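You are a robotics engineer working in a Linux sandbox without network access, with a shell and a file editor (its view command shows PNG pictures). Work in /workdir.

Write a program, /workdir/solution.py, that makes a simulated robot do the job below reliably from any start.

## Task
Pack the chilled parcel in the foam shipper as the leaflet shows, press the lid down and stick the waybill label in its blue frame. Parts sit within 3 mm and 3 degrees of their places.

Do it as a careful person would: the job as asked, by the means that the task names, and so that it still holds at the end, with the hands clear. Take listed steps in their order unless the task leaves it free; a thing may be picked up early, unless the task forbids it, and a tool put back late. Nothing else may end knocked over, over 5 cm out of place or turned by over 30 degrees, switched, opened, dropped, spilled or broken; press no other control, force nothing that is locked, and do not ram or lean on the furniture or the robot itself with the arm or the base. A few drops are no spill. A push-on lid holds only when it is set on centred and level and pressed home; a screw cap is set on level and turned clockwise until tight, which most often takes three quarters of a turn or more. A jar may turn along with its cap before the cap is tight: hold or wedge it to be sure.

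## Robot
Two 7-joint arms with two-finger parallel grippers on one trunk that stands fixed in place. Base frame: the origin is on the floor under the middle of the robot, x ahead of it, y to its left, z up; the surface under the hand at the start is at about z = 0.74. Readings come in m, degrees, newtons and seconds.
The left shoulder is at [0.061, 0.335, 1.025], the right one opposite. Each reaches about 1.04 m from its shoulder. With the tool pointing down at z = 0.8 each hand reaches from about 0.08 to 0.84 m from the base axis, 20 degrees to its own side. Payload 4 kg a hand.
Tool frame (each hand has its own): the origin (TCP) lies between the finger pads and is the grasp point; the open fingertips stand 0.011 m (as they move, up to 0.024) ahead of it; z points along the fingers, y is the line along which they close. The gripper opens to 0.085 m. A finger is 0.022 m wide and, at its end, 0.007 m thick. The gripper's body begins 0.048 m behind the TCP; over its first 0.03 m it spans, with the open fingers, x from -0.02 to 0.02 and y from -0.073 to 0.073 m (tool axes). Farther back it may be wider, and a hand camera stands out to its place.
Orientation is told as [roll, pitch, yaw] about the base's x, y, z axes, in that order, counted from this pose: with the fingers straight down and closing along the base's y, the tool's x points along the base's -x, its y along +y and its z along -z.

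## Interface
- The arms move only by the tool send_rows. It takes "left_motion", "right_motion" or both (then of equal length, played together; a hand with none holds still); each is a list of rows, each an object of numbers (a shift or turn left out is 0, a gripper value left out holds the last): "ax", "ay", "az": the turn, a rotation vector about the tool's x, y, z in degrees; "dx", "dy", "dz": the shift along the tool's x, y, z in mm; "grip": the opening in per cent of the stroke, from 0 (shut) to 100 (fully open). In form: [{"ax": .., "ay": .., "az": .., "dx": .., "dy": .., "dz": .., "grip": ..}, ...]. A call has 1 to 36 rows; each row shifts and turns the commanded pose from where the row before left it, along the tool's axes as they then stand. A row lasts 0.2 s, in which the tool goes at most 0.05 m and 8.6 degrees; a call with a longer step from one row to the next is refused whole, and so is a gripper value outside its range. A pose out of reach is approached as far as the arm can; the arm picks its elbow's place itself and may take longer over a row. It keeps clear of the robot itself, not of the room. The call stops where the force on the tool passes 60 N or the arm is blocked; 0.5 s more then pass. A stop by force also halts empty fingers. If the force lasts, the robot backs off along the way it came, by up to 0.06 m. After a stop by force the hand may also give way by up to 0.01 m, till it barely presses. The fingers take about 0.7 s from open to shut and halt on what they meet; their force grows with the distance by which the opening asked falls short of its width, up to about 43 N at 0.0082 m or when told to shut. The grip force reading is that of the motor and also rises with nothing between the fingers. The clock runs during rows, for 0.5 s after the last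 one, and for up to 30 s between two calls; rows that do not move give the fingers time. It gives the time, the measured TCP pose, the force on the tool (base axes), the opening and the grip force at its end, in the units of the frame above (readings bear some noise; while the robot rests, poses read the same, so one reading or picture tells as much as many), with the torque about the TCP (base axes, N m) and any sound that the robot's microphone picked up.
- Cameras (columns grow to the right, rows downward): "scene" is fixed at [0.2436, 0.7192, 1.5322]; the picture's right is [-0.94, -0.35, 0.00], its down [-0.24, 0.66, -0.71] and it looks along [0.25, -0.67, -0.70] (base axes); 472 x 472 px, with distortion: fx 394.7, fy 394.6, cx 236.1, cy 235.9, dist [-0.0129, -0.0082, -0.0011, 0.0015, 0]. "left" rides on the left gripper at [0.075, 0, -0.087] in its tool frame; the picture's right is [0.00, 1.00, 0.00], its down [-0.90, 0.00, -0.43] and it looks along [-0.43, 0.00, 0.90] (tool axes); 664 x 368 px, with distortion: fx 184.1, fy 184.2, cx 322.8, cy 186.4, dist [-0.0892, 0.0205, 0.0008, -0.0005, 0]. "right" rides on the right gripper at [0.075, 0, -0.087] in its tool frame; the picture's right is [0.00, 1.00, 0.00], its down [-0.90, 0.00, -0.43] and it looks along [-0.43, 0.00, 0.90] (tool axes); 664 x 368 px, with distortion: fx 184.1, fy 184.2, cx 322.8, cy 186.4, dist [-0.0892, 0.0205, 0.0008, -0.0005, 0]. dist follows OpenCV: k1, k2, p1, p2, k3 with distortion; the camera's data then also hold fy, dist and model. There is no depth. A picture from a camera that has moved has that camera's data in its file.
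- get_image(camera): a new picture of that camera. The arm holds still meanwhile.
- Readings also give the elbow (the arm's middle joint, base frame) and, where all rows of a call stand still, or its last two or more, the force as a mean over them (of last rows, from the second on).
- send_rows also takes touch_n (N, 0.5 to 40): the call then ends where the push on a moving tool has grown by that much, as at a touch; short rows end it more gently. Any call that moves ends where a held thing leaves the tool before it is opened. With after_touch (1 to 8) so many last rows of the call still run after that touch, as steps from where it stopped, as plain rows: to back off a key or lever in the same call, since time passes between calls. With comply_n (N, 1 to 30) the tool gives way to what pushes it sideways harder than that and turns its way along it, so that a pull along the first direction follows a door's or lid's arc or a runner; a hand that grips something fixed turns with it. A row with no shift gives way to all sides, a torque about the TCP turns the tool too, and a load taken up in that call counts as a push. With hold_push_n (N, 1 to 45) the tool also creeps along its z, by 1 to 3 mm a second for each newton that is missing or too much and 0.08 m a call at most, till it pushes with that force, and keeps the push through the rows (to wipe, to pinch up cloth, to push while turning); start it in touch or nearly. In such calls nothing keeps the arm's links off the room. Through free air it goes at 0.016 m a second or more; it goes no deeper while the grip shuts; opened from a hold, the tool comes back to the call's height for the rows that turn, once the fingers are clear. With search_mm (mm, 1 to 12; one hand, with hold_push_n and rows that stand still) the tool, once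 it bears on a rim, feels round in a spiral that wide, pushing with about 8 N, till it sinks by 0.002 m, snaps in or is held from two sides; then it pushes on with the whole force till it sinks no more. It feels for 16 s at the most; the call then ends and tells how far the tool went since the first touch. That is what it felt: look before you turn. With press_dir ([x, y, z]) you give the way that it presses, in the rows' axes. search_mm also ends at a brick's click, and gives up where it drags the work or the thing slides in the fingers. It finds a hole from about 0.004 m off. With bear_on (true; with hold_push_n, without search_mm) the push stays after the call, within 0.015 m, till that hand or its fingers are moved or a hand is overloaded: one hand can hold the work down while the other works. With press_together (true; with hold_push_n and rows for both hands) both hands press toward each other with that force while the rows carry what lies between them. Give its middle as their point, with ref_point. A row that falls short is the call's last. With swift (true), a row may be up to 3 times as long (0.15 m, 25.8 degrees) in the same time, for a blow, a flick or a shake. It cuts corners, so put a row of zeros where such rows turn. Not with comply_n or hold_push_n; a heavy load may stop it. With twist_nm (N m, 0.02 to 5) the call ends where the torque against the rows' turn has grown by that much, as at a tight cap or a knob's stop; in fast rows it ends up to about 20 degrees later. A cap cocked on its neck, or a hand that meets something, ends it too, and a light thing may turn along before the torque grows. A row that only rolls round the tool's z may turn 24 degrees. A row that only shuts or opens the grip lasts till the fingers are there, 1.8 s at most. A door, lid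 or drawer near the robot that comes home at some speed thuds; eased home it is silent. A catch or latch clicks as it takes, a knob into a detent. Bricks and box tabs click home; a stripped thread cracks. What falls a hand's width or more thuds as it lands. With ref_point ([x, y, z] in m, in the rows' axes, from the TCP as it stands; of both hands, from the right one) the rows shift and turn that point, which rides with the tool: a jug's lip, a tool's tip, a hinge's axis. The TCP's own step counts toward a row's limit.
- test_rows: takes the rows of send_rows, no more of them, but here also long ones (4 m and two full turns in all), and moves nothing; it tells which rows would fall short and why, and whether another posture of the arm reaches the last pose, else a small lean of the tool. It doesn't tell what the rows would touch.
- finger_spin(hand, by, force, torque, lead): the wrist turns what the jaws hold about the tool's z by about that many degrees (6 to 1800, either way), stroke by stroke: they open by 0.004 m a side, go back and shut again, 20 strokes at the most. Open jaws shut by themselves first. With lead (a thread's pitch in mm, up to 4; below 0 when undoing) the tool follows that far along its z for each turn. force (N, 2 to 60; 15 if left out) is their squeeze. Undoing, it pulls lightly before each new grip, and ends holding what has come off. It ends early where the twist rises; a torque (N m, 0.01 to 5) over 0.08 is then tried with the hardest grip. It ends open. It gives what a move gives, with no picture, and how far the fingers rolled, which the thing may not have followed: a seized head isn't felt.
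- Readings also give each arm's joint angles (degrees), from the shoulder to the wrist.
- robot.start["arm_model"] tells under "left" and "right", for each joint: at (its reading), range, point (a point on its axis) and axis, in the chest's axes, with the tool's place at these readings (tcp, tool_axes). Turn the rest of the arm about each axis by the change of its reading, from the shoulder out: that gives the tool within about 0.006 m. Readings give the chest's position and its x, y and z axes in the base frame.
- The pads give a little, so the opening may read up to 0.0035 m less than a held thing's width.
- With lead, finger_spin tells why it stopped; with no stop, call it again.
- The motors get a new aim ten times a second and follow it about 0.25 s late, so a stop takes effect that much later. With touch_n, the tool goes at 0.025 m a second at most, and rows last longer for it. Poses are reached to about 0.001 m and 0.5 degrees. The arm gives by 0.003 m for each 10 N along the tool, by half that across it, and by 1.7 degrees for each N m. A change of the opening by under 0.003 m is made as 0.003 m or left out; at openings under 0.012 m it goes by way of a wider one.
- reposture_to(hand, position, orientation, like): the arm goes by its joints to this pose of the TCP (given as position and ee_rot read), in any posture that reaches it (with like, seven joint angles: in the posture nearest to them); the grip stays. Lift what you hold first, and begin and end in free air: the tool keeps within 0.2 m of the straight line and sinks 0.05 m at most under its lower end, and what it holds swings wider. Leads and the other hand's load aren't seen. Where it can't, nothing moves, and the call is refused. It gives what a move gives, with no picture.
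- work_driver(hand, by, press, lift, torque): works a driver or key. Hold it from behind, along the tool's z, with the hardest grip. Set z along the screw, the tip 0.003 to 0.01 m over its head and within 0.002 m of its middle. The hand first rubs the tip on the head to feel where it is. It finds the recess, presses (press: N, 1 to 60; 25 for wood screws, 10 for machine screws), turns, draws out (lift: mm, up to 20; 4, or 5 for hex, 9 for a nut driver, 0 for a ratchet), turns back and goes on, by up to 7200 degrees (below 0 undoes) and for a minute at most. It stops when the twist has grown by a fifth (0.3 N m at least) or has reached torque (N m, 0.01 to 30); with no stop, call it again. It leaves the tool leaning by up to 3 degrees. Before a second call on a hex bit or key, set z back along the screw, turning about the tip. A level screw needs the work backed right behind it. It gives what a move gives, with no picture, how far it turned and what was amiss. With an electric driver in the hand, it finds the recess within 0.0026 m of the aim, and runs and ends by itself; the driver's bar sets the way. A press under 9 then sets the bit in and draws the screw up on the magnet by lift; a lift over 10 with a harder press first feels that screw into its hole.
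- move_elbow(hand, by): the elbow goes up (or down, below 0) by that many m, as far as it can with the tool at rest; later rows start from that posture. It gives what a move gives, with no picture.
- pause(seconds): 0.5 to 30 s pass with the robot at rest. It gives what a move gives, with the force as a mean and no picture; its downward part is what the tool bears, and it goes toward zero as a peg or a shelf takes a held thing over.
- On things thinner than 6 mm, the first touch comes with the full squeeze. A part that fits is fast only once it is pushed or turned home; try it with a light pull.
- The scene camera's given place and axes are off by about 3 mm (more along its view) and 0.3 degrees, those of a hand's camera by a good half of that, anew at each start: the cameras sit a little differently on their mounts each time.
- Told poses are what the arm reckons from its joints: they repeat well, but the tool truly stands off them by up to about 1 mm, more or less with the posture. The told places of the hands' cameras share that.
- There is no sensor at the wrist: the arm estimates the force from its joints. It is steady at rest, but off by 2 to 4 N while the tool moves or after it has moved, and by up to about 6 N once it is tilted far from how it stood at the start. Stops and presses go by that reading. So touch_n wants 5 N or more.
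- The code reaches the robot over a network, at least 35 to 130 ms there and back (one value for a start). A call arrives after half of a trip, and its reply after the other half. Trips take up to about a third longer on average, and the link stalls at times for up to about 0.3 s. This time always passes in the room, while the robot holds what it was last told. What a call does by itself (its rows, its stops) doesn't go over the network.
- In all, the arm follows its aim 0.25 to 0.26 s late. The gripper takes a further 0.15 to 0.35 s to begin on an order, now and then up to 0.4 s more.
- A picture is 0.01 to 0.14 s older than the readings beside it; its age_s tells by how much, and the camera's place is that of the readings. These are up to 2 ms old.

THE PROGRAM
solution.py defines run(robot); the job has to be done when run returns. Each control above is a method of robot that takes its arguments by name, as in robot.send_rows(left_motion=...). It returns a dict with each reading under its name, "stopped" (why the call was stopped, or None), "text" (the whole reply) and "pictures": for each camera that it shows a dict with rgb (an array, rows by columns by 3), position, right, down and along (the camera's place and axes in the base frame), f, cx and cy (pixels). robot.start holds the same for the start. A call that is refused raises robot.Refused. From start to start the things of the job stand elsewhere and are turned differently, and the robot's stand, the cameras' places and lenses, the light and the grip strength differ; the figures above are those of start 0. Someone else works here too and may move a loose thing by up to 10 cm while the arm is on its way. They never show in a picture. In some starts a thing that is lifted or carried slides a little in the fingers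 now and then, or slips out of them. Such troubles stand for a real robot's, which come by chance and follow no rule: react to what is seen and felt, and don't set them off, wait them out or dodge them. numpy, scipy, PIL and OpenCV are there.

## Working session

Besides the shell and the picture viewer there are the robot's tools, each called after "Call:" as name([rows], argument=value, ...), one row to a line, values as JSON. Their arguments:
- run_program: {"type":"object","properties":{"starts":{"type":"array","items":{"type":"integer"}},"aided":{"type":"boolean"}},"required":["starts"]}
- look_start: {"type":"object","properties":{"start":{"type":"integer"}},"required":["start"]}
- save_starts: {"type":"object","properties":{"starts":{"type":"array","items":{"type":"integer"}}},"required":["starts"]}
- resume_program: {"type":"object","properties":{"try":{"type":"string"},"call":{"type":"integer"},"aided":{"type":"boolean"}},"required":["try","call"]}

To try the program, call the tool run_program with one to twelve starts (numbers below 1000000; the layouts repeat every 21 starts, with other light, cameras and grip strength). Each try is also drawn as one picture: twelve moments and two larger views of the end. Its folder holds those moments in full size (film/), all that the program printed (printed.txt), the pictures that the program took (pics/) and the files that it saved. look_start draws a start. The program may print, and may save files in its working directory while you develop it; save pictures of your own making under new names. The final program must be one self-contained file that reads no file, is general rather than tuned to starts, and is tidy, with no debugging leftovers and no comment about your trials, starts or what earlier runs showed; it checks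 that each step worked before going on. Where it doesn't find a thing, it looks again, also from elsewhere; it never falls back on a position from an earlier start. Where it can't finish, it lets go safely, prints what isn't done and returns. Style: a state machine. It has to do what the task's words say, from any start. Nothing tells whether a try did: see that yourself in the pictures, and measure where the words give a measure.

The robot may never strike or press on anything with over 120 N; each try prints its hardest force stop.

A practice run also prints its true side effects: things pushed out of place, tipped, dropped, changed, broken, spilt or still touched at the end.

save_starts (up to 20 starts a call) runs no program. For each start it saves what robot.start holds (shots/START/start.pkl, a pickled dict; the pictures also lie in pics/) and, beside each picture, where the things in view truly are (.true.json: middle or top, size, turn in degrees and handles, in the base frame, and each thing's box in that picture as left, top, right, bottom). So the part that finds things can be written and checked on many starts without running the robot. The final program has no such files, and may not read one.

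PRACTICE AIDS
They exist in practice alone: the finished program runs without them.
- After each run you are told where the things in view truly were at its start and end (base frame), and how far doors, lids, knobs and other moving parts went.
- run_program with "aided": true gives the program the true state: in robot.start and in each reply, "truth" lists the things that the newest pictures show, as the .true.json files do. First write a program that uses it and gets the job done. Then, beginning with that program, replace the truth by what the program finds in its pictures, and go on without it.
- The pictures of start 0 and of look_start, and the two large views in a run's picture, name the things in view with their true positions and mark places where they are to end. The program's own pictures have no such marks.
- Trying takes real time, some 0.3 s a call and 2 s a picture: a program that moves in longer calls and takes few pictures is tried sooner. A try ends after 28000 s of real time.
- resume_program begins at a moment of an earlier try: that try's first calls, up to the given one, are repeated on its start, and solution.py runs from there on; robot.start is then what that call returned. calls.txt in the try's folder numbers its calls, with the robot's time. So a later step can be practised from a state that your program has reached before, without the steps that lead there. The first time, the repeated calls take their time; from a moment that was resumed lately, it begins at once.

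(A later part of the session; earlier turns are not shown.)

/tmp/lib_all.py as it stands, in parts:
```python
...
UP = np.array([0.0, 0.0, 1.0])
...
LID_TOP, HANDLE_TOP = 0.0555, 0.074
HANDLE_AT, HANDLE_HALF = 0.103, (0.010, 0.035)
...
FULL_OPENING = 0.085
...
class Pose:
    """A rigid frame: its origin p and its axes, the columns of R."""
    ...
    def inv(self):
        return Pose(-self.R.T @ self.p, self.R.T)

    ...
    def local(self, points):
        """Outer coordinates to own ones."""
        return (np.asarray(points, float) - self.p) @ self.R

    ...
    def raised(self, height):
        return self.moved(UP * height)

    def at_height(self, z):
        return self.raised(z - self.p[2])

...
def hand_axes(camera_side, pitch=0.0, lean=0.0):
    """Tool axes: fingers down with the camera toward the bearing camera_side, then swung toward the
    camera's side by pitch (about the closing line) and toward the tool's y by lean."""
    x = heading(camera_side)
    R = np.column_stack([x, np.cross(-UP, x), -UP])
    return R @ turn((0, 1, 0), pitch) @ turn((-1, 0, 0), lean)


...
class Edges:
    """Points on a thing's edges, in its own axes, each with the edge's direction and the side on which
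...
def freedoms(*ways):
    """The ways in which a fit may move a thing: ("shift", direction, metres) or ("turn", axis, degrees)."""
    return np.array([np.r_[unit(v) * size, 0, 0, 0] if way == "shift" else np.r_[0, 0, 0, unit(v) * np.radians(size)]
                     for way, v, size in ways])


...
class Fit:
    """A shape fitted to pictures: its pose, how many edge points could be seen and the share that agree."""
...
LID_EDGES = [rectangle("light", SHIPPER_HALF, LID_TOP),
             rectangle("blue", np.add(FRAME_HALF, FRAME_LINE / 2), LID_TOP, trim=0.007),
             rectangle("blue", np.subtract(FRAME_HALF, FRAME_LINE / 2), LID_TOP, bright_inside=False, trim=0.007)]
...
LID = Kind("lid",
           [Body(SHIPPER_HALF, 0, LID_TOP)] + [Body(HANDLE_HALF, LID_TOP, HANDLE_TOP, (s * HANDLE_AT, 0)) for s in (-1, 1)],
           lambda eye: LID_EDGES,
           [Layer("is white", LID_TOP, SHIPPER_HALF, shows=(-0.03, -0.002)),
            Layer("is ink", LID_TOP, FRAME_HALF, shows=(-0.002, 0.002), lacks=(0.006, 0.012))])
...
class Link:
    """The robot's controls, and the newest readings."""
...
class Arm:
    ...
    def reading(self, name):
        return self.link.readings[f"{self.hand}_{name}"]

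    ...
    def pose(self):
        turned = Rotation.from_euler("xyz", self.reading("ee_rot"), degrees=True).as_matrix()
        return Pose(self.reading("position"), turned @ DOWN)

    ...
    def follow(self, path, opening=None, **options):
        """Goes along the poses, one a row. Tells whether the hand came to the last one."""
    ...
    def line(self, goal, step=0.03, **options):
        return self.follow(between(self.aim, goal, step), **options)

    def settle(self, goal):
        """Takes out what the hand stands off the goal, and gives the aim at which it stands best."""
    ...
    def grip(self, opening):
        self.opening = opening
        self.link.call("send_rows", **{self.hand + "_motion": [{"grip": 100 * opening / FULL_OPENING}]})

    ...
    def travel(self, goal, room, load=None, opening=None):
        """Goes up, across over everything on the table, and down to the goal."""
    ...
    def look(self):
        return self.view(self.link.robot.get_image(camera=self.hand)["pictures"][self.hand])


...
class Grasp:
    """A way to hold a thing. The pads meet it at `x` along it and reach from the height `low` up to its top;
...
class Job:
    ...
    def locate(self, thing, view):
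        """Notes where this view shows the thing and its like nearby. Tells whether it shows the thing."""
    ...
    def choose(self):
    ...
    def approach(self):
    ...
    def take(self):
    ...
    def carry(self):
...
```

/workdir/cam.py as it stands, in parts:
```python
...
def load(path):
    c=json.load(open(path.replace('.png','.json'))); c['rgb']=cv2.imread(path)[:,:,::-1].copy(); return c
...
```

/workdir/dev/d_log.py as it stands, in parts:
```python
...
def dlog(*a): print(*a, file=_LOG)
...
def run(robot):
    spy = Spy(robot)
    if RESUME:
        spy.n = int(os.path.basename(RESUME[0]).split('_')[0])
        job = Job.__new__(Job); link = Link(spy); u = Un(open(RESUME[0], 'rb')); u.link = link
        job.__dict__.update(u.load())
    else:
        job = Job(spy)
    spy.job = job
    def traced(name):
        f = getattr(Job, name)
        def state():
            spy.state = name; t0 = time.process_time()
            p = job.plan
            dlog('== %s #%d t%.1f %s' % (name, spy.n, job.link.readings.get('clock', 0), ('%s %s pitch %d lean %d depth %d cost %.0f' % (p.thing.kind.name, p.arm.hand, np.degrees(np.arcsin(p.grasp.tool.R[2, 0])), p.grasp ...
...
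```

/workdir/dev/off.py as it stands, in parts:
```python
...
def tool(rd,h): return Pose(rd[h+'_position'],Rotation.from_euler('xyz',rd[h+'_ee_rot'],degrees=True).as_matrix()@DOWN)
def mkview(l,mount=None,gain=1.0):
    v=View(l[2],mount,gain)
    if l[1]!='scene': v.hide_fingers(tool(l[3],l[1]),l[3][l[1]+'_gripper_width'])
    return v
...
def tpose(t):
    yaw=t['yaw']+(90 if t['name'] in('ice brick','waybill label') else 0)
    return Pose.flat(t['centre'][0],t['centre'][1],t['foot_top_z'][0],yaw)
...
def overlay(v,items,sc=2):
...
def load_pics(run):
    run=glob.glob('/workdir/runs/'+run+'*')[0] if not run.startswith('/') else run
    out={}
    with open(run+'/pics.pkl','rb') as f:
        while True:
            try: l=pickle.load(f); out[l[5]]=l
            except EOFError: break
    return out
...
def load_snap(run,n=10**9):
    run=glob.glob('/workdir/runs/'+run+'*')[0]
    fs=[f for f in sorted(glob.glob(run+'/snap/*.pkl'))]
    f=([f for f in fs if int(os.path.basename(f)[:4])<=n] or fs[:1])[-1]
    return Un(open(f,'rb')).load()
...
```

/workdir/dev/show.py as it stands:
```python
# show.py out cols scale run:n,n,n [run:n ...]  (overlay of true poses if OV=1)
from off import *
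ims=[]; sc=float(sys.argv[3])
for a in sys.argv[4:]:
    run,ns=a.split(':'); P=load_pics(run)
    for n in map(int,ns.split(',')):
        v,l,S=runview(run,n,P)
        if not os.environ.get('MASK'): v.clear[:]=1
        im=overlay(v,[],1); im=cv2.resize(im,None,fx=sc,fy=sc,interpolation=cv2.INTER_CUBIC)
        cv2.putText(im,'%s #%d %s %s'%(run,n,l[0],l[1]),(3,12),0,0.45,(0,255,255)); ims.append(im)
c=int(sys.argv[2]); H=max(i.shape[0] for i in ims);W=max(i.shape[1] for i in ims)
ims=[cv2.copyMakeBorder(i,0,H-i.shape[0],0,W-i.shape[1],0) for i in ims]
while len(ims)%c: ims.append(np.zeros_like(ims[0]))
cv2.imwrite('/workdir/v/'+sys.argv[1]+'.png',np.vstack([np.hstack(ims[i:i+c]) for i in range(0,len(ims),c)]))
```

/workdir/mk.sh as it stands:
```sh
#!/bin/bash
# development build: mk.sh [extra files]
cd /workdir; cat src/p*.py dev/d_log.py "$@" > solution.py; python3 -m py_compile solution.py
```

```bash
cd /workdir && awk '/approach.*lid/{f=1} f' runs/009_start8/log.txt | cut -c1-260; awk '/approach.*lid/{f=1} f' runs/009_start3/log.txt | cut -c1-260
```

```text
== approach #247 t441.0 lid left pitch 0 lean 0 depth 16 cost 2
  #248 t445.9 send_ l n21 [0.5051, 0.0752, 0.856] F [0.1, -0.1, 0.7] w 0.0397 0.0 q [58, 46, 50, 90, -38, 63, -85] 
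  #249 pic left | true-believed base [-0.4, 0.7, 0.0] yaw -0.0 tilt 0 | shipper [-0.2, -0.2] 0.4
== take #249 t445.9 
  #250 t447.2 send_ l n2 [0.5055, 0.0746, 0.8429] F [-1.0, 0.1, 0.7] w 0.0397 0.1 q [58, 47, 49, 90, -39, 61, -84] 
  #251 t448.9 send_ l n6 [0.5057, 0.0746, 0.8212] F [0.5, -0.7, 1.1] w 0.0397 0.1 q [58, 49, 49, 91, -42, 59, -82] 
  #252 t449.9 send_ l n2 [0.5069, 0.0751, 0.8222] F [-0.7, -0.1, 0.5] w 0.0397 0.0 q [58, 49, 49, 91, -42, 60, -82] 
  #253 t450.8 send_ l n2 [0.5057, 0.0744, 0.8222] F [-0.9, -0.1, 1.1] w 0.0397 0.1 q [58, 49, 49, 91, -42, 59, -82] 
  #254 t451.8 send_ l n2 [0.5073, 0.0745, 0.8217] F [-0.7, 1.1, 1.1] w 0.0397 0.0 q [58, 50, 49, 91, -42, 60, -82] 
  #255 t452.9 send_ l n1 [0.5072, 0.0745, 0.8218] F [-0.8, 1.1, 1.9] w 0.02 26.1 q [58, 50, 49, 91, -42, 60, -82] 
  #256 t454.3 send_ l n4 [0.5071, 0.0747, 0.842] F [-0.5, 1.2, 0.0] w 0.0151 26.4 q [58, 48, 50, 90, -40, 62, -84] 
== carry #256 t454.3 
  #257 t459.4 send_ l n23 [0.4692, -0.0887, 0.9511] F [-1.3, 1.2, 0.2] w 0.0132 26.8 q [53, 42, 17, 63, -12, 77, 28] 
  #258 pic left | true-believed tool [0.9, -2.7, 0.0] yaw 0.4 tilt 1 | shipper [-0.2, -0.2] 0.4
     fit[check_hold] share 0.21 n214 shift [0.2, 0.2, -1.1] turn 1.2
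     fit[sight_shipper] share 0.95 n59 shift [-0.2, -0.4, 0.0] turn 0.1
== insert #258 t459.4 
  #259 t460.6 send_ l n3 [0.4893, -0.1338, 0.951] F [-0.6, 1.4, 0.7] w 0.0132 26.9 q [53, 50, 16, 48, -13, 84, 24] 
  #260 t464.0 send_ l n14 [0.4897, -0.1339, 0.8899] F [-0.7, 1.5, 1.3] w 0.0132 26.7 q [53, 52, 15, 54, -13, 75, 25] 
  #261 t467.1 send_ l n13 [0.491, -0.1336, 0.8773] F [1.1, 1.2, 4.3] w 0.0127 26.8 q [53, 52, 15, 56, -12, 73, 25] stopped in row 13 (left hand): the force on the tool changed by as much as was asked; the commanded pose now lies on the row's line, as far along
  #262 t468.7 send_ l n1 [0.4907, -0.1334, 0.8751] F [-0.3, 1.2, 0.9] w 0.0359 0.1 q [53, 53, 15, 56, -12, 73, 25] 
== inspect #262 t468.7 
  #263 t470.2 send_ l n5 [0.4906, -0.1337, 0.9265] F [0.1, 0.7, 1.4] w 0.0359 0.0 q [53, 50, 15, 51, -12, 80, 24] 
  #264 t471.8 send_ l n1 [0.4906, -0.1338, 0.9264] F [0.2, 0.7, 1.3] w 0.0853 0.0 q [53, 50, 15, 51, -12, 80, 24] 
  #265 pic left | true-believed box [3.7, -1.5, 3.0] yaw 0.3 tilt 2 | shipper [-4.0, -0.8] 0.3
     fit[inspect] share 0.64 n280 shift [2.6, -0.2, 4.8] turn 0.6
== choose #265 t471.8 
== press_lid #265 t471.8 
  #266 t473.2 send_ l n4 [0.3954, -0.176, 0.9067] F [0.3, -0.6, 0.1] w 0.0 21.9 q [63, 47, 14, 62, -11, 72, 15] 
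  #267 t474.2 send_ l n2 [0.396, -0.1761, 0.9087] F [-1.5, 1.2, 0.0] w 0.0 22.0 q [62, 47, 14, 60, -11, 74, 16] 
  #268 t477.6 send_ l n17 [0.396, -0.1772, 0.876] F [-1.1, 2.2, 1.4] w 0.0 21.6 q [63, 49, 15, 63, -12, 70, 17] stopped in row 15 (left hand): the force on the tool changed by as much as was asked; the commanded pose now lies on the row's line, as far along as
  #269 t481.2 send_ l n15 [0.4022, -0.1789, 0.8662] F [-1.0, 5.8, 39.3] w 0.0 16.6 q [63, 50, 15, 64, -12, 67, 17] 
  #270 t482.1 send_ l n2 [0.3998, -0.1773, 0.8654] F [3.2, -1.9, 10.6] w 0.0 16.3 q [63, 50, 15, 64, -12, 67, 17] 
  #271 t483.5 send_ l n4 [0.3947, -0.1775, 0.8653] F [0.8, -0.3, 14.5] w 0.0 17.4 q [63, 50, 14, 64, -12, 67, 16] 
  #272 t484.9 send_ l n4 [0.395, -0.174, 0.9358] F [0.4, -0.1, 0.0] w 0.0853 0.2 q [62, 46, 14, 58, -11, 78, 15] 
  #273 pic left | true-believed box [4.9, 1.3, 4.0] yaw -0.7 tilt 2 | shipper [-4.0, -1.8] 0.3
     fit[press_lid] share 0.70 n277 shift [1.0, 1.4, 2.9] turn 0.3
== take_label #273 t484.9 
== end t484.9
== approach #257 t451.6 lid left pitch 0 lean 0 depth 16 cost 0
  #258 t453.8 send_ l n7 [0.4829, 0.2719, 0.857] F [0.8, 0.2, 0.6] w 0.0395 0.0 q [10, 29, 2, 106, -1, 44, 85] 
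  #259 pic left | true-believed base [1.4, 0.8, 0.0] yaw -0.2 tilt 0 | shipper [1.9, 0.6] 0.2
== take #259 t453.8 
  #260 t455.1 send_ l n2 [0.4827, 0.2714, 0.8438] F [1.6, 0.1, 1.5] w 0.0395 0.0 q [10, 31, 2, 107, -1, 42, 85] 
  #261 t456.9 send_ l n6 [0.4829, 0.2717, 0.8223] F [1.4, 1.1, 0.8] w 0.0395 0.0 q [9, 33, 2, 108, -1, 38, 85] 
  #262 t457.9 send_ l n2 [0.4839, 0.2721, 0.8225] F [0.6, 0.5, -0.4] w 0.0395 0.1 q [9, 33, 2, 108, -1, 38, 85] 
  #263 t459.1 send_ l n1 [0.4839, 0.272, 0.8226] F [0.5, 0.7, 0.0] w 0.0194 34.2 q [9, 33, 2, 108, -1, 38, 85] 
  #264 t460.5 send_ l n4 [0.4837, 0.2725, 0.8425] F [0.6, -0.3, -2.4] w 0.0137 34.3 q [9, 31, 2, 107, -1, 42, 85] 
== carry #264 t460.5 
  #265 t463.1 send_ l n10 [0.3745, 0.1175, 0.9515] F [1.2, 0.2, -0.6] w 0.0129 35.1 q [31, 16, -4, 106, 2, 58, 50] 
  #266 t464.1 send_ l n2 [0.3763, 0.1207, 0.9528] F [-0.3, -0.8, -1.3] w 0.0129 34.5 q [30, 16, -4, 107, 1, 58, 51] 
  #267 pic left | true-believed tool [-0.5, 2.2, 0.8] yaw -0.1 tilt 1 | shipper [1.9, 0.6] 0.2
     fit[check_hold] share 0.26 n210 shift [-2.1, -0.3, 0.2] turn 1.6
     fit[sight_shipper] share 0.97 n98 shift [-0.0, 1.1, 0.0] turn 0.0
== insert #267 t464.1 
  #268 t465.4 send_ l n3 [0.3799, 0.0717, 0.9524] F [0.8, 0.1, -0.9] w 0.0129 34.8 q [37, 19, -3, 101, 1, 59, 46] 
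  #269 t468.8 send_ l n14 [0.3799, 0.0717, 0.8915] F [1.1, -1.1, 0.6] w 0.0129 34.8 q [36, 24, -3, 107, 2, 48, 46] 
  #270 t469.8 send_ l n2 [0.38, 0.0716, 0.8918] F [1.1, -1.0, 0.6] w 0.0129 34.7 q [36, 24, -3, 107, 2, 48, 46] 
  #271 t470.8 send_ l n2 [0.3787, 0.071, 0.8904] F [1.0, 0.2, 0.8] w 0.0129 34.8 q [37, 24, -3, 107, 2, 48, 45] 
  #272 t471.7 send_ l n2 [0.3791, 0.0696, 0.8915] F [1.0, 0.2, 0.3] w 0.0129 35.1 q [37, 24, -3, 107, 2, 48, 45] 
  #273 t474.6 send_ l n13 [0.3801, 0.0703, 0.8784] F [1.3, -0.5, 3.1] w 0.0129 34.7 q [37, 26, -3, 108, 2, 46, 45] stopped in row 11 (left hand): the force on the tool changed by as much as was asked; the commanded pose now lies on the row's line, as far along
  #274 t476.0 send_ l n1 [0.376, 0.0701, 0.8772] F [-5.2, -1.5, 2.0] w 0.0376 3.6 q [37, 26, -3, 108, 2, 47, 45] 
== inspect #274 t476.0 
  #275 t477.6 send_ l n5 [0.3787, 0.0705, 0.9269] F [-1.9, -0.9, -0.2] w 0.0361 1.4 q [36, 22, -4, 103, 1, 55, 46] 
  #276 t479.0 send_ l n1 [0.3795, 0.0701, 0.927] F [-0.7, 0.6, -0.9] w 0.0851 0.5 q [36, 22, -4, 103, 2, 55, 46] 
  #277 pic left | true-believed box [-44.2, -0.5, 37.0] yaw 0.1 tilt 14 | shipper [21.0, 1.6] 0.1
     fit[inspect] share 0.23 n284 shift [2.2, -0.6, -0.8] turn 0.6
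== choose #277 t479.0 
== press_lid #277 t479.0 
  #278 t481.0 send_ l n4 [0.4813, 0.078, 0.9073] F [0.2, 0.2, 0.1] w 0.0 28.1 q [28, 32, -3, 89, 2, 58, 54] 
  #279 t482.6 send_ l n17 [0.4814, 0.0773, 0.9011] F [0.8, 0.0, 0.6] w 0.0 28.5 q [29, 33, -3, 90, 2, 58, 54] stopped in row 5 (left hand): the force on the tool changed by as much as was asked; the commanded pose now lies on the row's line, as far along as th
  #280 t486.2 send_ l n15 [0.4821, 0.0762, 0.8763] F [-7.3, 5.1, 38.4] w 0.0 28.4 q [29, 34, -3, 92, 2, 53, 53] 
  #281 t487.1 send_ l n2 [0.4801, 0.0768, 0.8842] F [-5.4, 3.3, 17.8] w 0.0 28.2 q [29, 34, -3, 92, 2, 55, 53] 
  #282 t488.4 send_ l n12 [0.4801, 0.0768, 0.8873] F [-1.3, -0.5, 3.2] w 0.0 28.1 q [28, 34, -4, 91, 2, 55, 53] stopped in row 3 (left hand): the force on the tool changed by as much as was asked; the commanded pose now lies on the row's line, as far along as 
  #283 t489.6 send_ l n3 [0.4821, 0.0779, 0.9414] F [-0.5, 1.0, -0.6] w 0.0851 0.0 q [28, 30, -4, 86, 2, 64, 54] 
  #284 pic left | true-believed box [101.2, -0.3, 16.0] yaw -1.9 tilt 3 | shipper [60.0, 12.6] -3.9
     fit[press_lid] share 0.11 n284 shift [-3.2, 2.3, 0.0] turn 1.8
== take_label #284 t489.6 
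== end t489.6
```

```bash
cd /workdir/dev && python3 show.py a 2 1 009_start3:259,267,277,284 009_start8:249,258,265,273; grep -n "stopped in row 11" ../runs/009_start3/log.txt | tail -1; python3 - <<'E'
from off import *
P=load_pics('009_start3'); 
l=P[267]; print([t for t in l[4] if t['name']=='foam lid'], l[3]['left_ft_torque'], P[259][3]['left_ft_torque'])
print(l[3]['text'])
E
```

```text
414:  #273 t474.6 send_ l n13 [0.3801, 0.0703, 0.8784] F [1.3, -0.5, 3.1] w 0.0129 34.7 q [37, 26, -3, 108, 2, 46, 45] stopped in row 11 (left hand): the force on the tool changed by as much as was asked; the commanded pose now lies on the row's line, as far along as the tool got
[{'name': 'foam lid', 'centre': [0.477, 0.128, 0.906], 'size': [0.273, 0.156, 0.074], 'yaw': 4.0, 'tilt': 1, 'foot_top_z': [0.868, 0.945]}] [0.1, -0.3, -0.07] [0.01, -0.14, 0.03]
clock: 464.1
left_position: [0.3763, 0.1207, 0.9528]
left_ee_rot: [-0.2, 0.0, 94.1]
left_contact_force: [-0.3, -0.8, -1.3]
left_ft_torque: [0.1, -0.3, -0.07]
left_gripper_width: 0.0129
left_grasp_force: 34.5
left_joint angles: [30.5, 15.7, -3.6, 106.7, 1.4, 57.6, 51.1]
left_elbow: [0.1602, 0.277, 1.43]
right_position: [0.4205, -0.4498, 1.0197]
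right_ee_rot: [0.0, 0.1, -179.9]
right_contact_force: [2.7, 0.1, 0.8]
right_ft_torque: [-0.06, 0.25, -0.06]
right_gripper_width: 0.0847
right_grasp_force: 0.0
right_joint angles: [-11.3, 11.4, 9.0, 98.8, -1.9, 69.9, 20.9]
right_elbow: [0.141, -0.3521, 1.437]
left joints allow a turn about the tool's z of: [190.0, -300.0]
chest position: [0.0, -0.0, 1.0248]
chest axes: [[1.0, 0.0, 0.0], [0.0, 1.0, 0.0], [0.0, 0.0, 1.0]]
```

View /workdir/v/a.png

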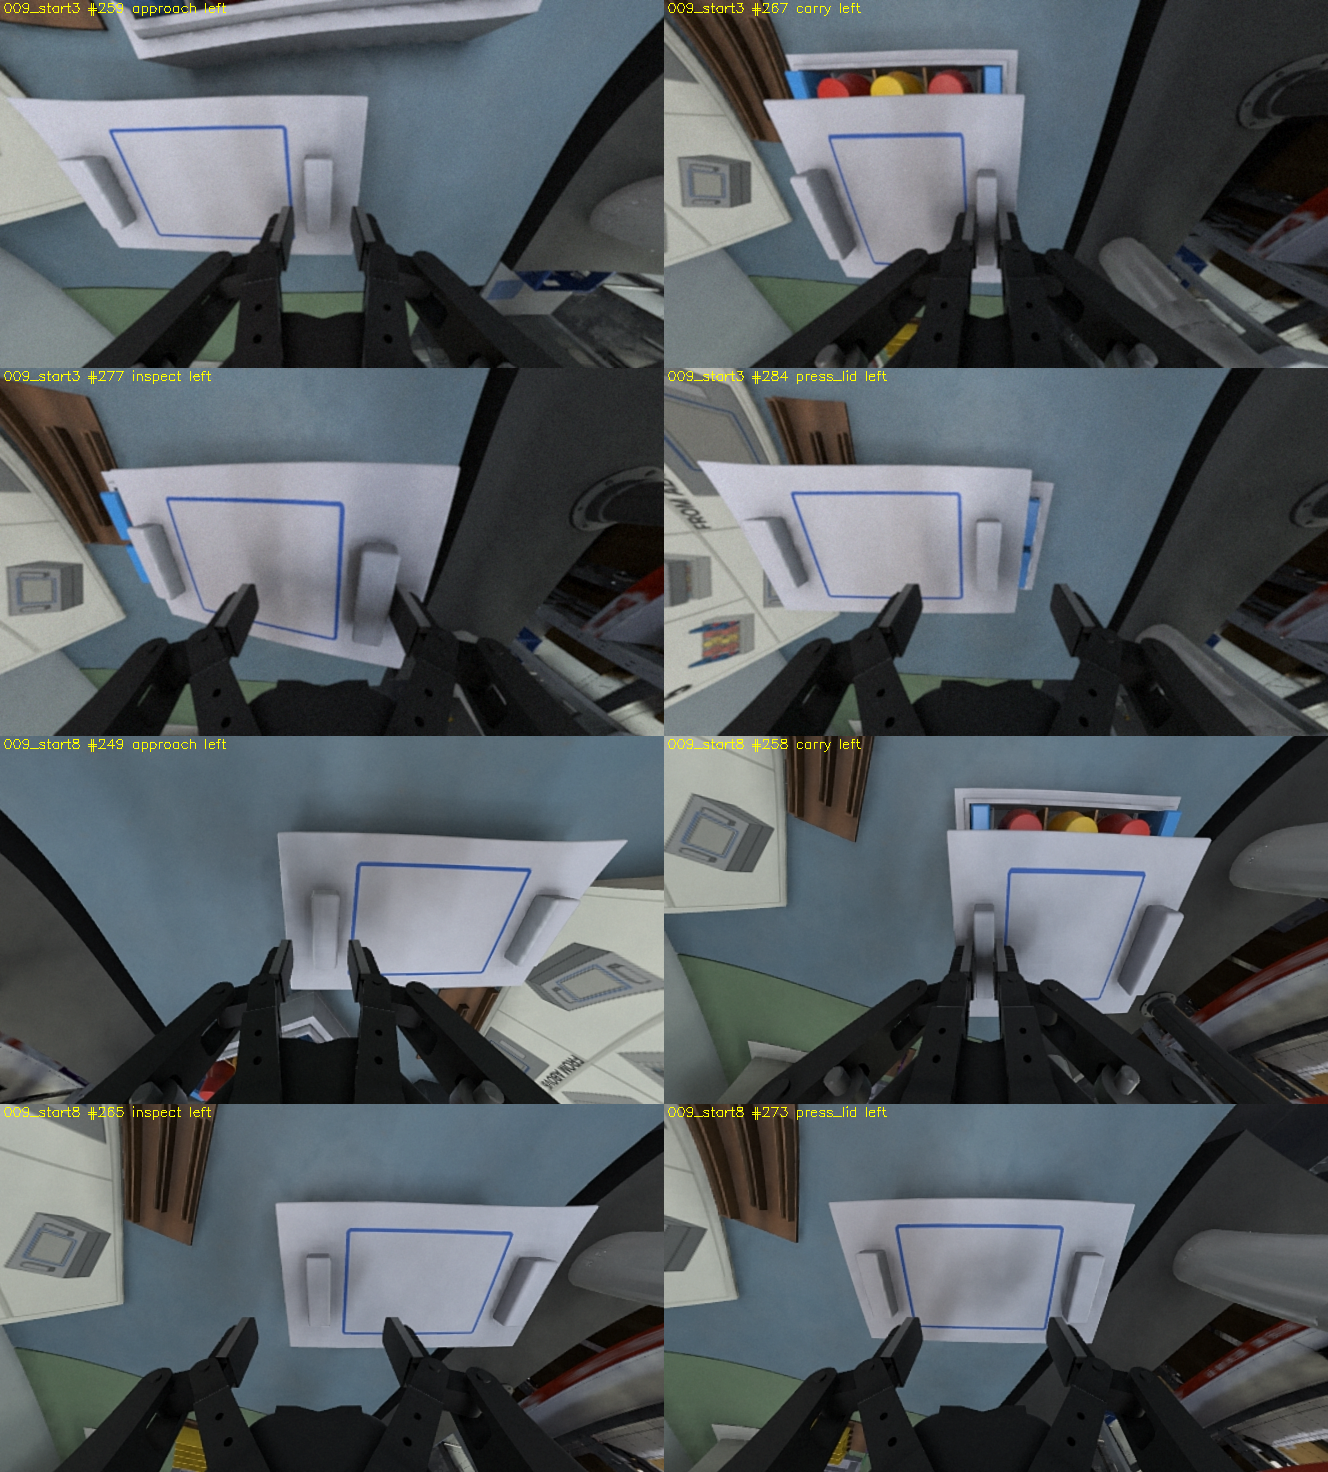

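```bash
cd /workdir && ls runs/009_start3/snap | tail -4; sed -n '255,260p' runs/009_start3/calls.txt | cut -c1-150; cat >> dev/d_log.py <<'E'
def tr(spy, *names):
    for t in spy.truth or []:
        if t['name'] in names: dlog('     truth', t['name'], t['centre'], 'yaw', t['yaw'], 'tilt', t['tilt'], t['foot_top_z'], t['size'])
def snap_path(run, n):
    import glob
    return glob.glob('/workdir/runs/%s/snap/%04d_*.pkl' % (run, n))[0]
def relink(job, spy):
    job.link = Link(spy)
    for a in job.arms: a.link = job.link
E
python3 - <<'E'
s=open('/workdir/dev/d_log.py').read()
s=s.replace("        job.__dict__.update(u.load())\n","        job.__dict__.update(u.load())\n")
open('/workdir/dev/d_log.py','w').write(s)
E
cat > dev/x1.py <<'E'
RESUME=(snap_path('009_start3',257),'choose')
def HOOK(job,spy):
    job.choose(); plan=job.plan; arm=plan.arm; obs=job.arms[1]; room=job.room
    job.approach(); job.take(); job.carry()
    obs.travel(Pose((0.381,-0.07,0.905),hand_axes(270,-45)),room)
    def see(tag):
        dlog(tag); obs.look(); tr(spy,'foam lid','foam shipper')
    put=plan.put(room); entry=put.raised(0.014)
    arm.line(entry.at_height(arm.aim.p[2])); arm.line(entry,0.005,touch_n=8); arm.settle(entry); see('entry')
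    arm.line(put.raised(-0.008),0.002,touch_n=8); see('touch')
    for w in (0.018,0.024,0.036):
        arm.grip(w); see('open %s'%w)
    arm.line(arm.aim.raised(0.01)); see('up')
    arm.line(arm.aim.raised(0.02)); see('up')
E
./mk.sh dev/x1.py
```

```text
0257_choose.pkl
0277_choose.pkl
0277_press_lid.pkl
0284_take_label.pkl
255 450.1 s send_rows
256 451.6 s send_rows
257 451.7 s get_image
258 453.8 s send_rows
259 453.9 s get_image
260 455.1 s send_rows
```

Call:
resume_program(try="009_start3", call=257, aided=true)

```text
start 3: the program ran to its end; ended at 491 s after 30 calls; force stops 0; side effects: cold lid is still touched; picture: runs/010_start3/film.png
truly, at the start (base frame, m): foam shipper middle [0.484, 0.077, 0.771], turned 4.0 degrees; long divider middle [0.763, 0.03, 0.767], turned -90.0 degrees; short divider middle [0.725, 0.03, 0.767], turned -90.0 degrees; short divider middle [0.687, 0.03, 0.767], turned -90.0 degrees; chilli sauce bottle middle [0.618, -0.098, 0.779], turned -72.0 degrees; honey bottle middle [0.698, -0.354, 0.779], turned -131.0 degrees; chilli sauce bottle middle [0.566, -0.194, 0.779], turned -36.0 degrees; chilli sauce bottle middle [0.453, -0.356, 0.779], turned 163.0 degrees; honey bottle middle [0.716, -0.128, 0.779], turned 111.0 degrees; chilli sauce bottle middle [0.425, -0.178, 0.779], turned 45.0 degrees; ice brick middle [0.335, 0.349, 0.774], turned 142.0 degrees; ice brick middle [0.623, 0.437, 0.774], turned -33.0 degrees; ice brick middle [0.378, 0.236, 0.774], turned 121.0 degrees; ice brick middle [0.857, 0.391, 0.774], turned -126.0 degrees; foam lid middle [0.588, 0.27, 0.777], turned -2.0 degrees; waybill label middle [0.718, -0.24, 0.815], turned -90.0 degrees
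truly, at the end (base frame, m): foam shipper middle [0.538, 0.082, 0.771], turned 4.0 degrees; short divider middle [0.568, 0.084, 0.777], turned -86.0 degrees; short divider middle [0.508, 0.08, 0.777], turned -85.0 degrees; chilli sauce bottle middle [0.478, 0.048, 0.794], turned -67.0 degrees; chilli sauce bottle middle [0.605, 0.054, 0.794], turned -24.0 degrees; chilli sauce bottle middle [0.601, 0.115, 0.794], turned 175.0 degrees; honey bottle middle [0.538, 0.052, 0.794], turned -162.0 degrees; ice brick middle [0.647, 0.058, 0.789], turned -176.0 degrees; ice brick middle [0.432, 0.046, 0.789], turned 4.0 degrees; ice brick middle [0.645, 0.12, 0.789], turned -176.0 degrees; foam lid middle [0.468, 0.077, 0.854], turned 4.0 degrees; waybill label middle [0.718, -0.24, 0.815], turned -90.0 degrees; label feeder middle [0.736, -0.24, 0.777], turned -90.0 degrees
```

```bash
cd /workdir; cut -c1-170 runs/010_start3/log.txt | grep -v "fit\[" | tail -48; cd dev; python3 - <<'E'
from off import *
P=load_pics('010_start3'); ims=[]
for n,l in P.items():
    if l[1]=='right':
        im=cv2.resize(l[2]['rgb'][40:260,200:440,::-1],None,fx=1.9,fy=1.9,interpolation=cv2.INTER_CUBIC); im=cv2.convertScaleAbs(im,alpha=1.3); cv2.putText(im,str(n),(3,12),0,0.5,(0,255,255)); ims.append(im)
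ims=ims[:2]+ims[3:]
cv2.imwrite('/workdir/v/a.png',np.vstack([np.hstack(ims[:3]),np.hstack(ims[3:6])]))
E
```

```text
  #263 t458.9 send_ l n2 [0.4842, 0.2729, 0.8218] F [1.4, 0.3, -0.1] w 0.0395 0.0 q [9, 33, 2, 108, -2, 38, 85] 
  #264 t459.9 send_ l n2 [0.4835, 0.2716, 0.8219] F [0.5, 1.7, -0.5] w 0.0395 0.1 q [10, 33, 2, 108, -2, 38, 85] 
  #265 t461.3 send_ l n1 [0.4836, 0.2716, 0.8222] F [0.9, 1.6, 0.3] w 0.0186 34.3 q [10, 33, 2, 108, -2, 38, 85] 
  #266 t462.7 send_ l n4 [0.4838, 0.2721, 0.8422] F [1.2, 0.2, -0.9] w 0.0133 34.6 q [9, 31, 2, 107, -1, 42, 85] 
== carry #266 t462.7 
  #267 t465.3 send_ l n10 [0.3749, 0.117, 0.951] F [0.7, 0.2, -1.4] w 0.0129 34.4 q [31, 16, -4, 107, 2, 58, 51] 
  #268 t466.3 send_ l n2 [0.3762, 0.12, 0.9521] F [0.7, -0.7, -0.4] w 0.0129 34.9 q [31, 16, -3, 106, 2, 58, 51] 
  #269 pic left | true-believed tool [-0.4, 2.0, 0.7] yaw -0.1 tilt 0 | shipper [1.9, 0.6] 0.2
  #270 t474.4 send_ r n36 [0.3842, -0.1082, 0.9167] F [4.4, 3.1, 0.3] w 0.0847 0.0 q [11, 13, 1, 140, 89, -31, 136] 
  #271 t476.0 send_ r n5 [0.3807, -0.0697, 0.9048] F [3.9, 1.9, 0.8] w 0.0847 0.0 q [7, 26, 0, 127, 109, -48, 142] 
  #272 t477.2 send_ l n3 [0.379, 0.0702, 0.9519] F [-0.2, 1.1, 0.0] w 0.0125 35.4 q [37, 20, -3, 101, 1, 59, 46] 
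  #273 t480.6 send_ l n14 [0.3791, 0.071, 0.8906] F [0.3, 0.7, 0.4] w 0.0125 34.5 q [37, 25, -3, 107, 2, 49, 45] 
  #274 t481.6 send_ l n2 [0.3794, 0.07, 0.8907] F [0.2, 0.3, 1.0] w 0.0125 35.3 q [37, 25, -3, 106, 2, 49, 45] 
entry
  #275 pic right | true-believed tool [-0.5, 2.2, 0.3] yaw -0.1 tilt 0 | shipper [2.1, -0.2] 0.1
     truth foam shipper [0.484, 0.077, 0.771] yaw 4.0 tilt 0 [0.74, 0.803] [0.273, 0.156, 0.063]
     truth foam lid [0.48, 0.078, 0.845] yaw 4.0 tilt 0 [0.807, 0.883] [0.273, 0.156, 0.074]
  #276 t484.1 send_ l n13 [0.3799, 0.0708, 0.8799] F [1.8, 0.3, 1.4] w 0.0125 35.6 q [37, 26, -3, 107, 2, 47, 45] stopped in row 9 (left hand): the force on the tool chan
touch
  #277 pic right | true-believed tool [-0.6, 1.7, -0.5] yaw -0.1 tilt 0 | shipper [2.1, -0.2] 0.1
     truth foam shipper [0.484, 0.077, 0.77] yaw 4.0 tilt 0 [0.739, 0.802] [0.273, 0.156, 0.063]
     truth foam lid [0.481, 0.079, 0.835] yaw 4.0 tilt 0 [0.797, 0.873] [0.273, 0.156, 0.074]
  #278 t485.4 send_ l n1 [0.3754, 0.0703, 0.879] F [-4.1, -0.5, 0.3] w 0.0194 3.1 q [37, 26, -3, 108, 2, 47, 45] 
open 0.018
  #279 pic right | true-believed tool [0.5, 4.0, -3.1] yaw 0.1 tilt 0 | shipper [15.1, 0.8] 0.1
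     truth foam shipper [0.497, 0.078, 0.771] yaw 4.0 tilt 1 [0.737, 0.804] [0.273, 0.156, 0.063]
     truth foam lid [0.474, 0.077, 0.836] yaw 4.0 tilt 0 [0.798, 0.874] [0.273, 0.156, 0.074]
  #280 t487.6 send_ l n1 [0.373, 0.0707, 0.8791] F [-1.0, -0.1, 0.0] w 0.0243 0.7 q [37, 26, -3, 108, 2, 47, 45] 
open 0.024
  #281 pic right | true-believed tool [-0.3, 4.4, -4.3] yaw 0.2 tilt 1 | shipper [56.1, 4.8] 0.1
     truth foam shipper [0.538, 0.082, 0.771] yaw 4.0 tilt 0 [0.74, 0.803] [0.273, 0.156, 0.063]
     truth foam lid [0.471, 0.078, 0.837] yaw 4.0 tilt 1 [0.797, 0.877] [0.273, 0.156, 0.074]
  #282 t488.9 send_ l n1 [0.3735, 0.0701, 0.8793] F [-0.4, 0.3, -0.4] w 0.0365 1.1 q [37, 26, -3, 108, 2, 47, 45] 
open 0.036
  #283 pic right | true-believed tool [-0.3, 10.0, -5.1] yaw 0.2 tilt 1 | shipper [56.1, 4.8] 0.1
     truth foam shipper [0.538, 0.082, 0.771] yaw 4.0 tilt 0 [0.74, 0.803] [0.273, 0.156, 0.063]
     truth foam lid [0.466, 0.077, 0.838] yaw 4.0 tilt 1 [0.798, 0.877] [0.273, 0.156, 0.074]
  #284 t489.9 send_ l n2 [0.3785, 0.0707, 0.89] F [-3.0, 1.8, -0.6] w 0.0369 1.0 q [36, 25, -3, 107, 2, 49, 46] 
up
  #285 pic right | true-believed tool [0.1, 11.1, 0.9] yaw 0.1 tilt 2 | shipper [56.1, 4.8] 0.1
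     truth foam shipper [0.538, 0.082, 0.771] yaw 4.0 tilt 0 [0.74, 0.803] [0.273, 0.156, 0.063]
     truth foam lid [0.47, 0.077, 0.843] yaw 4.0 tilt 2 [0.802, 0.884] [0.273, 0.156, 0.074]
  #286 t491.0 send_ l n2 [0.3793, 0.0714, 0.9098] F [0.1, -0.1, -0.8] w 0.0365 1.0 q [36, 23, -4, 105, 2, 52, 46] 
up
  #287 pic right | true-believed tool [0.9, 14.0, 9.9] yaw -0.1 tilt 6 | shipper [56.1, 4.8] 0.1
     truth foam shipper [0.538, 0.082, 0.771] yaw 4.0 tilt 0 [0.74, 0.803] [0.273, 0.156, 0.063]
     truth foam lid [0.468, 0.077, 0.854] yaw 4.0 tilt 6 [0.802, 0.906] [0.273, 0.156, 0.074]
== end t491.0
```

View /workdir/v/a.png

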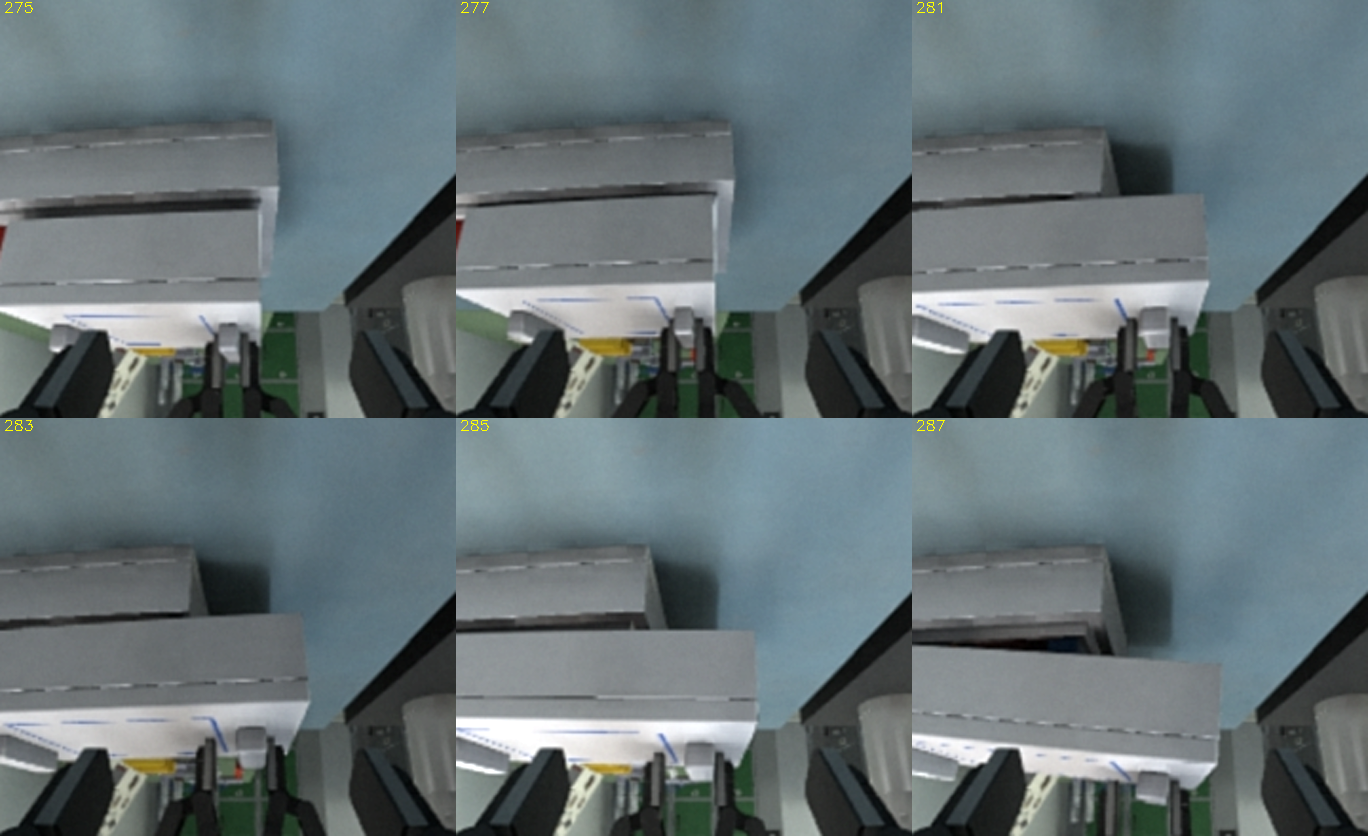

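```bash
cd /workdir && cat > dev/x2.py <<'E'
RESUME=(snap_path('009_start3',257),'choose')
def HOOK(job,spy):
    job.choose(); plan=job.plan; arm=plan.arm; room=job.room
    job.approach(); lid=plan.thing
    def see(tag):
        dlog(tag); arm.look(); tr(spy,'foam lid')
    def trial(pick,w,back):
        arm.grip(w); arm.follow([arm.aim]*4); 
        arm.line(arm.aim.raised(0.02),0.007); arm.follow([arm.aim]*3); see('held %.4f'%w); dlog('     torque',arm.reading('ft_torque'))
        arm.line(arm.aim.raised(-0.02),0.007); arm.grip(back)
    pick=plan.pick(); arm.line(pick,0.01)
    for w in (0.0195,0.0185,0.0175): trial(pick,w,0.036)
    arm.line(pick.raised(0.04),opening=FULL_OPENING)
    plan.grasp=Grasp(LID,0.07,0.085,0.085,LID_TOP+0.001,180,0,-HANDLE_AT)
    plan.grasp=min([Grasp(LID,0.07,0.085,0.085,LID_TOP+0.001,s,0,x) for s in (0,180) for x in (-HANDLE_AT,HANDLE_AT)],key=lambda g:(lid.pose@g.tool).p[0]-0.01*(lid.pose@g.tool).R[0,0])
    plan.in_hand=plan.grasp.tool.inv()
    arm.travel(plan.pick().raised(0.04),room); job.locate(lid,arm.look())
    pick=plan.pick(); arm.line(pick,0.01); see('open')
    for w in (0.0695,0.0685,0.067,0.065,0.0): trial(pick,w,0.085)
E
./mk.sh dev/x2.py
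```

```text
(no output)
```

Call:
resume_program(try="009_start3", call=257, aided=true)

```text
start 3: the program ran to its end; ended at 538 s after 64 calls; force stops 0; side effects: none; picture: runs/011_start3/film.png
truly, at the start (base frame, m): foam shipper middle [0.484, 0.077, 0.771], turned 4.0 degrees; long divider middle [0.763, 0.03, 0.767], turned -90.0 degrees; short divider middle [0.725, 0.03, 0.767], turned -90.0 degrees; short divider middle [0.687, 0.03, 0.767], turned -90.0 degrees; chilli sauce bottle middle [0.618, -0.098, 0.779], turned -72.0 degrees; honey bottle middle [0.698, -0.354, 0.779], turned -131.0 degrees; chilli sauce bottle middle [0.566, -0.194, 0.779], turned -36.0 degrees; chilli sauce bottle middle [0.453, -0.356, 0.779], turned 163.0 degrees; honey bottle middle [0.716, -0.128, 0.779], turned 111.0 degrees; chilli sauce bottle middle [0.425, -0.178, 0.779], turned 45.0 degrees; ice brick middle [0.335, 0.349, 0.774], turned 142.0 degrees; ice brick middle [0.623, 0.437, 0.774], turned -33.0 degrees; ice brick middle [0.378, 0.236, 0.774], turned 121.0 degrees; ice brick middle [0.857, 0.391, 0.774], turned -126.0 degrees; foam lid middle [0.588, 0.27, 0.777], turned -2.0 degrees; waybill label middle [0.718, -0.24, 0.815], turned -90.0 degrees
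truly, at the end (base frame, m): foam shipper middle [0.484, 0.077, 0.771], turned 4.0 degrees; long divider middle [0.483, 0.077, 0.777], turned 4.0 degrees; short divider middle [0.513, 0.079, 0.777], turned -86.0 degrees; short divider middle [0.453, 0.075, 0.777], turned -86.0 degrees; chilli sauce bottle middle [0.426, 0.043, 0.794], turned -68.0 degrees; honey bottle middle [0.482, 0.108, 0.794], turned -40.0 degrees; chilli sauce bottle middle [0.546, 0.051, 0.794], turned -31.0 degrees; chilli sauce bottle middle [0.543, 0.112, 0.794], turned 168.0 degrees; honey bottle middle [0.487, 0.047, 0.794], turned -163.0 degrees; chilli sauce bottle middle [0.423, 0.103, 0.794], turned 108.0 degrees; ice brick middle [0.373, 0.102, 0.789], turned -176.0 degrees; ice brick middle [0.594, 0.054, 0.789], turned -176.0 degrees; ice brick middle [0.378, 0.04, 0.789], turned 4.0 degrees; ice brick middle [0.589, 0.115, 0.789], turned -176.0 degrees; foam lid middle [0.582, 0.271, 0.777], turned -1.0 degrees; waybill label middle [0.718, -0.24, 0.815], turned -90.0 degrees
```

```bash
cd /workdir; cut -c1-110 runs/011_start3/log.txt | grep -v "fit\[" | grep -B1 -A3 "^held\|^open" | grep -v "pic \|^--"; cd dev;  python3 - <<'E'
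from off import *
P=load_pics('011_start3'); S=load_snap('009_start3'); a=[a for a in S['arms'] if a.hand=='left'][0]; ims=[]
for n,l in P.items():
    v=mkview(l,a.mount,a.gain); t=tpose([t for t in l[4] if t['name']=='foam lid'][0]); T=tool(l[3],'left')
    ax=0 if abs(t.R[:,0]@T.R[:,1])>0.7 else 1
    c=t.local(T.p)[ax]; best=[]
    free=freedoms(("shift",(1,0,0),.005),("shift",(0,1,0),.005),("shift",UP,.005),("turn",UP,3),("turn",(1,0,0),3),("turn",(0,1,0),3))
    for s in np.arange(0.76,1.011,0.01):
        E=[]
        for e in LID_EDGES:
            p=e.points.copy(); p[:,ax]=c+(p[:,ax]-c)*s; E.append(Edges(e.plane,p,e.along,e.bright))
        f=Fit(lambda eye:E,t,[v],free,reaches=(8,5,3,2)); best.append((f.share,s,f.pose.tilt))
    print(n,'axis',ax,'w',l[3]['left_gripper_width'],np.round(sorted(best)[-3:],2).tolist())
    ims.append(cv2.resize(overlay(v,[],1),None,fx=0.66,fy=0.66,interpolation=cv2.INTER_AREA))
ims=ims[1:4]+ims[5:11]
cv2.imwrite('/workdir/v/a.png',np.vstack([np.hstack(ims[i:i+3]) for i in (0,3,6)]))
E
```

```text
  #264 t461.4 send_ l n4 [0.4828, 0.2719, 0.8426] F [-0.4, 1.8, -2.4] w 0.0198 2.0 q [9, 31, 2, 107, -1, 42, 8
held 0.0195
     truth foam lid [0.583, 0.27, 0.796] yaw -1.0 tilt 0 [0.758, 0.834] [0.273, 0.156, 0.074]
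     torque [-0.23, -0.25, -0.3]
  #271 t469.7 send_ l n4 [0.4834, 0.2719, 0.828] F [0.4, -0.4, 0.1] w 0.0198 5.6 q [9, 32, 2, 108, -1, 39, 85]
held 0.0185
     truth foam lid [0.584, 0.27, 0.779] yaw -1.0 tilt 0 [0.742, 0.816] [0.273, 0.156, 0.074]
     torque [0.17, -0.06, -0.25]
  #278 t479.9 send_ l n4 [0.4827, 0.2716, 0.8282] F [0.5, 0.5, -1.1] w 0.0194 8.7 q [9, 32, 2, 108, -1, 39, 85
held 0.0175
     truth foam lid [0.584, 0.271, 0.777] yaw -1.0 tilt 0 [0.74, 0.814] [0.273, 0.156, 0.074]
     torque [-0.14, -0.12, -0.08]
  #285 t491.1 send_ l n6 [0.4816, 0.2723, 0.8129] F [1.9, 0.0, 1.0] w 0.0851 0.1 q [23, 35, 22, 109, -20, 39, 
open
     truth foam lid [0.585, 0.271, 0.777] yaw -1.0 tilt 0 [0.74, 0.814] [0.273, 0.156, 0.074]
  #287 t492.4 send_ l n1 [0.4816, 0.2723, 0.813] F [1.9, 0.1, 1.1] w 0.0695 0.8 q [23, 35, 22, 109, -20, 39, 1
  #290 t496.7 send_ l n4 [0.4814, 0.2725, 0.8331] F [0.7, -0.2, -1.4] w 0.0695 0.6 q [24, 33, 23, 108, -19, 42
held 0.0695
     truth foam lid [0.583, 0.271, 0.787] yaw -1.0 tilt 4 [0.74, 0.834] [0.273, 0.156, 0.074]
     torque [0.07, -0.05, -0.16]
  #297 t504.9 send_ l n4 [0.4816, 0.2724, 0.8334] F [0.8, 1.5, -1.7] w 0.0688 1.1 q [23, 33, 23, 108, -19, 42,
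held 0.0685
     truth foam lid [0.583, 0.271, 0.787] yaw -1.0 tilt 4 [0.74, 0.833] [0.273, 0.156, 0.074]
     torque [-0.16, -0.04, -0.26]
  #304 t514.1 send_ l n4 [0.4818, 0.2727, 0.8325] F [1.0, -0.1, -1.3] w 0.0676 1.2 q [24, 33, 24, 108, -20, 42
held 0.0670
     truth foam lid [0.583, 0.271, 0.787] yaw -1.0 tilt 4 [0.74, 0.834] [0.273, 0.156, 0.074]
     torque [0.01, -0.01, -0.24]
  #311 t523.6 send_ l n4 [0.4815, 0.2724, 0.833] F [1.3, 0.5, -1.4] w 0.0657 0.1 q [24, 33, 24, 109, -20, 42, 
held 0.0650
     truth foam lid [0.581, 0.27, 0.777] yaw -1.0 tilt 0 [0.74, 0.814] [0.273, 0.156, 0.074]
     torque [-0.09, -0.13, -0.25]
  #318 t535.0 send_ l n4 [0.4812, 0.2727, 0.8327] F [1.4, 0.6, -2.0] w 0.041 31.4 q [24, 33, 23, 108, -19, 42,
held 0.0000
     truth foam lid [0.581, 0.271, 0.788] yaw -1.0 tilt 1 [0.75, 0.827] [0.273, 0.156, 0.074]
     torque [-0.01, 0.16, -0.27]
259 axis 0 w 0.0395 [[0.81, 0.99, 1.06], [0.87, 1.01, 0.33], [0.91, 1.0, 0.45]]
265 axis 0 w 0.0198 [[0.74, 0.9, 0.98], [0.75, 0.89, 0.7], [0.76, 0.88, 0.69]]
272 axis 0 w 0.0198 [[0.74, 0.89, 0.77], [0.76, 0.91, 0.55], [0.77, 0.9, 0.6]]
279 axis 0 w 0.0194 [[0.75, 0.87, 0.53], [0.76, 0.89, 0.74], [0.77, 0.88, 0.69]]
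284 axis 1 w 0.0851 [[0.8, 0.99, 0.4], [0.8, 1.0, 0.35], [0.81, 1.01, 0.47]]
286 axis 1 w 0.0851 [[0.71, 0.99, 0.2], [0.74, 1.01, 0.34], [0.8, 1.0, 0.29]]
291 axis 1 w 0.0695 [[0.48, 1.01, 3.51], [0.55, 0.98, 4.69], [0.56, 1.0, 4.49]]
298 axis 1 w 0.0688 [[0.75, 1.01, 4.53], [0.75, 1.0, 4.5], [0.79, 0.99, 4.44]]
305 axis 1 w 0.0676 [[0.67, 1.0, 4.5], [0.68, 0.99, 4.6], [0.72, 1.01, 4.5]]
312 axis 1 w 0.0657 [[0.77, 0.99, 0.32], [0.8, 1.01, 0.46], [0.8, 1.0, 0.41]]
319 axis 1 w 0.041 [[0.36, 0.84, 1.79], [0.37, 0.85, 0.33], [0.37, 0.83, 1.71]]
```

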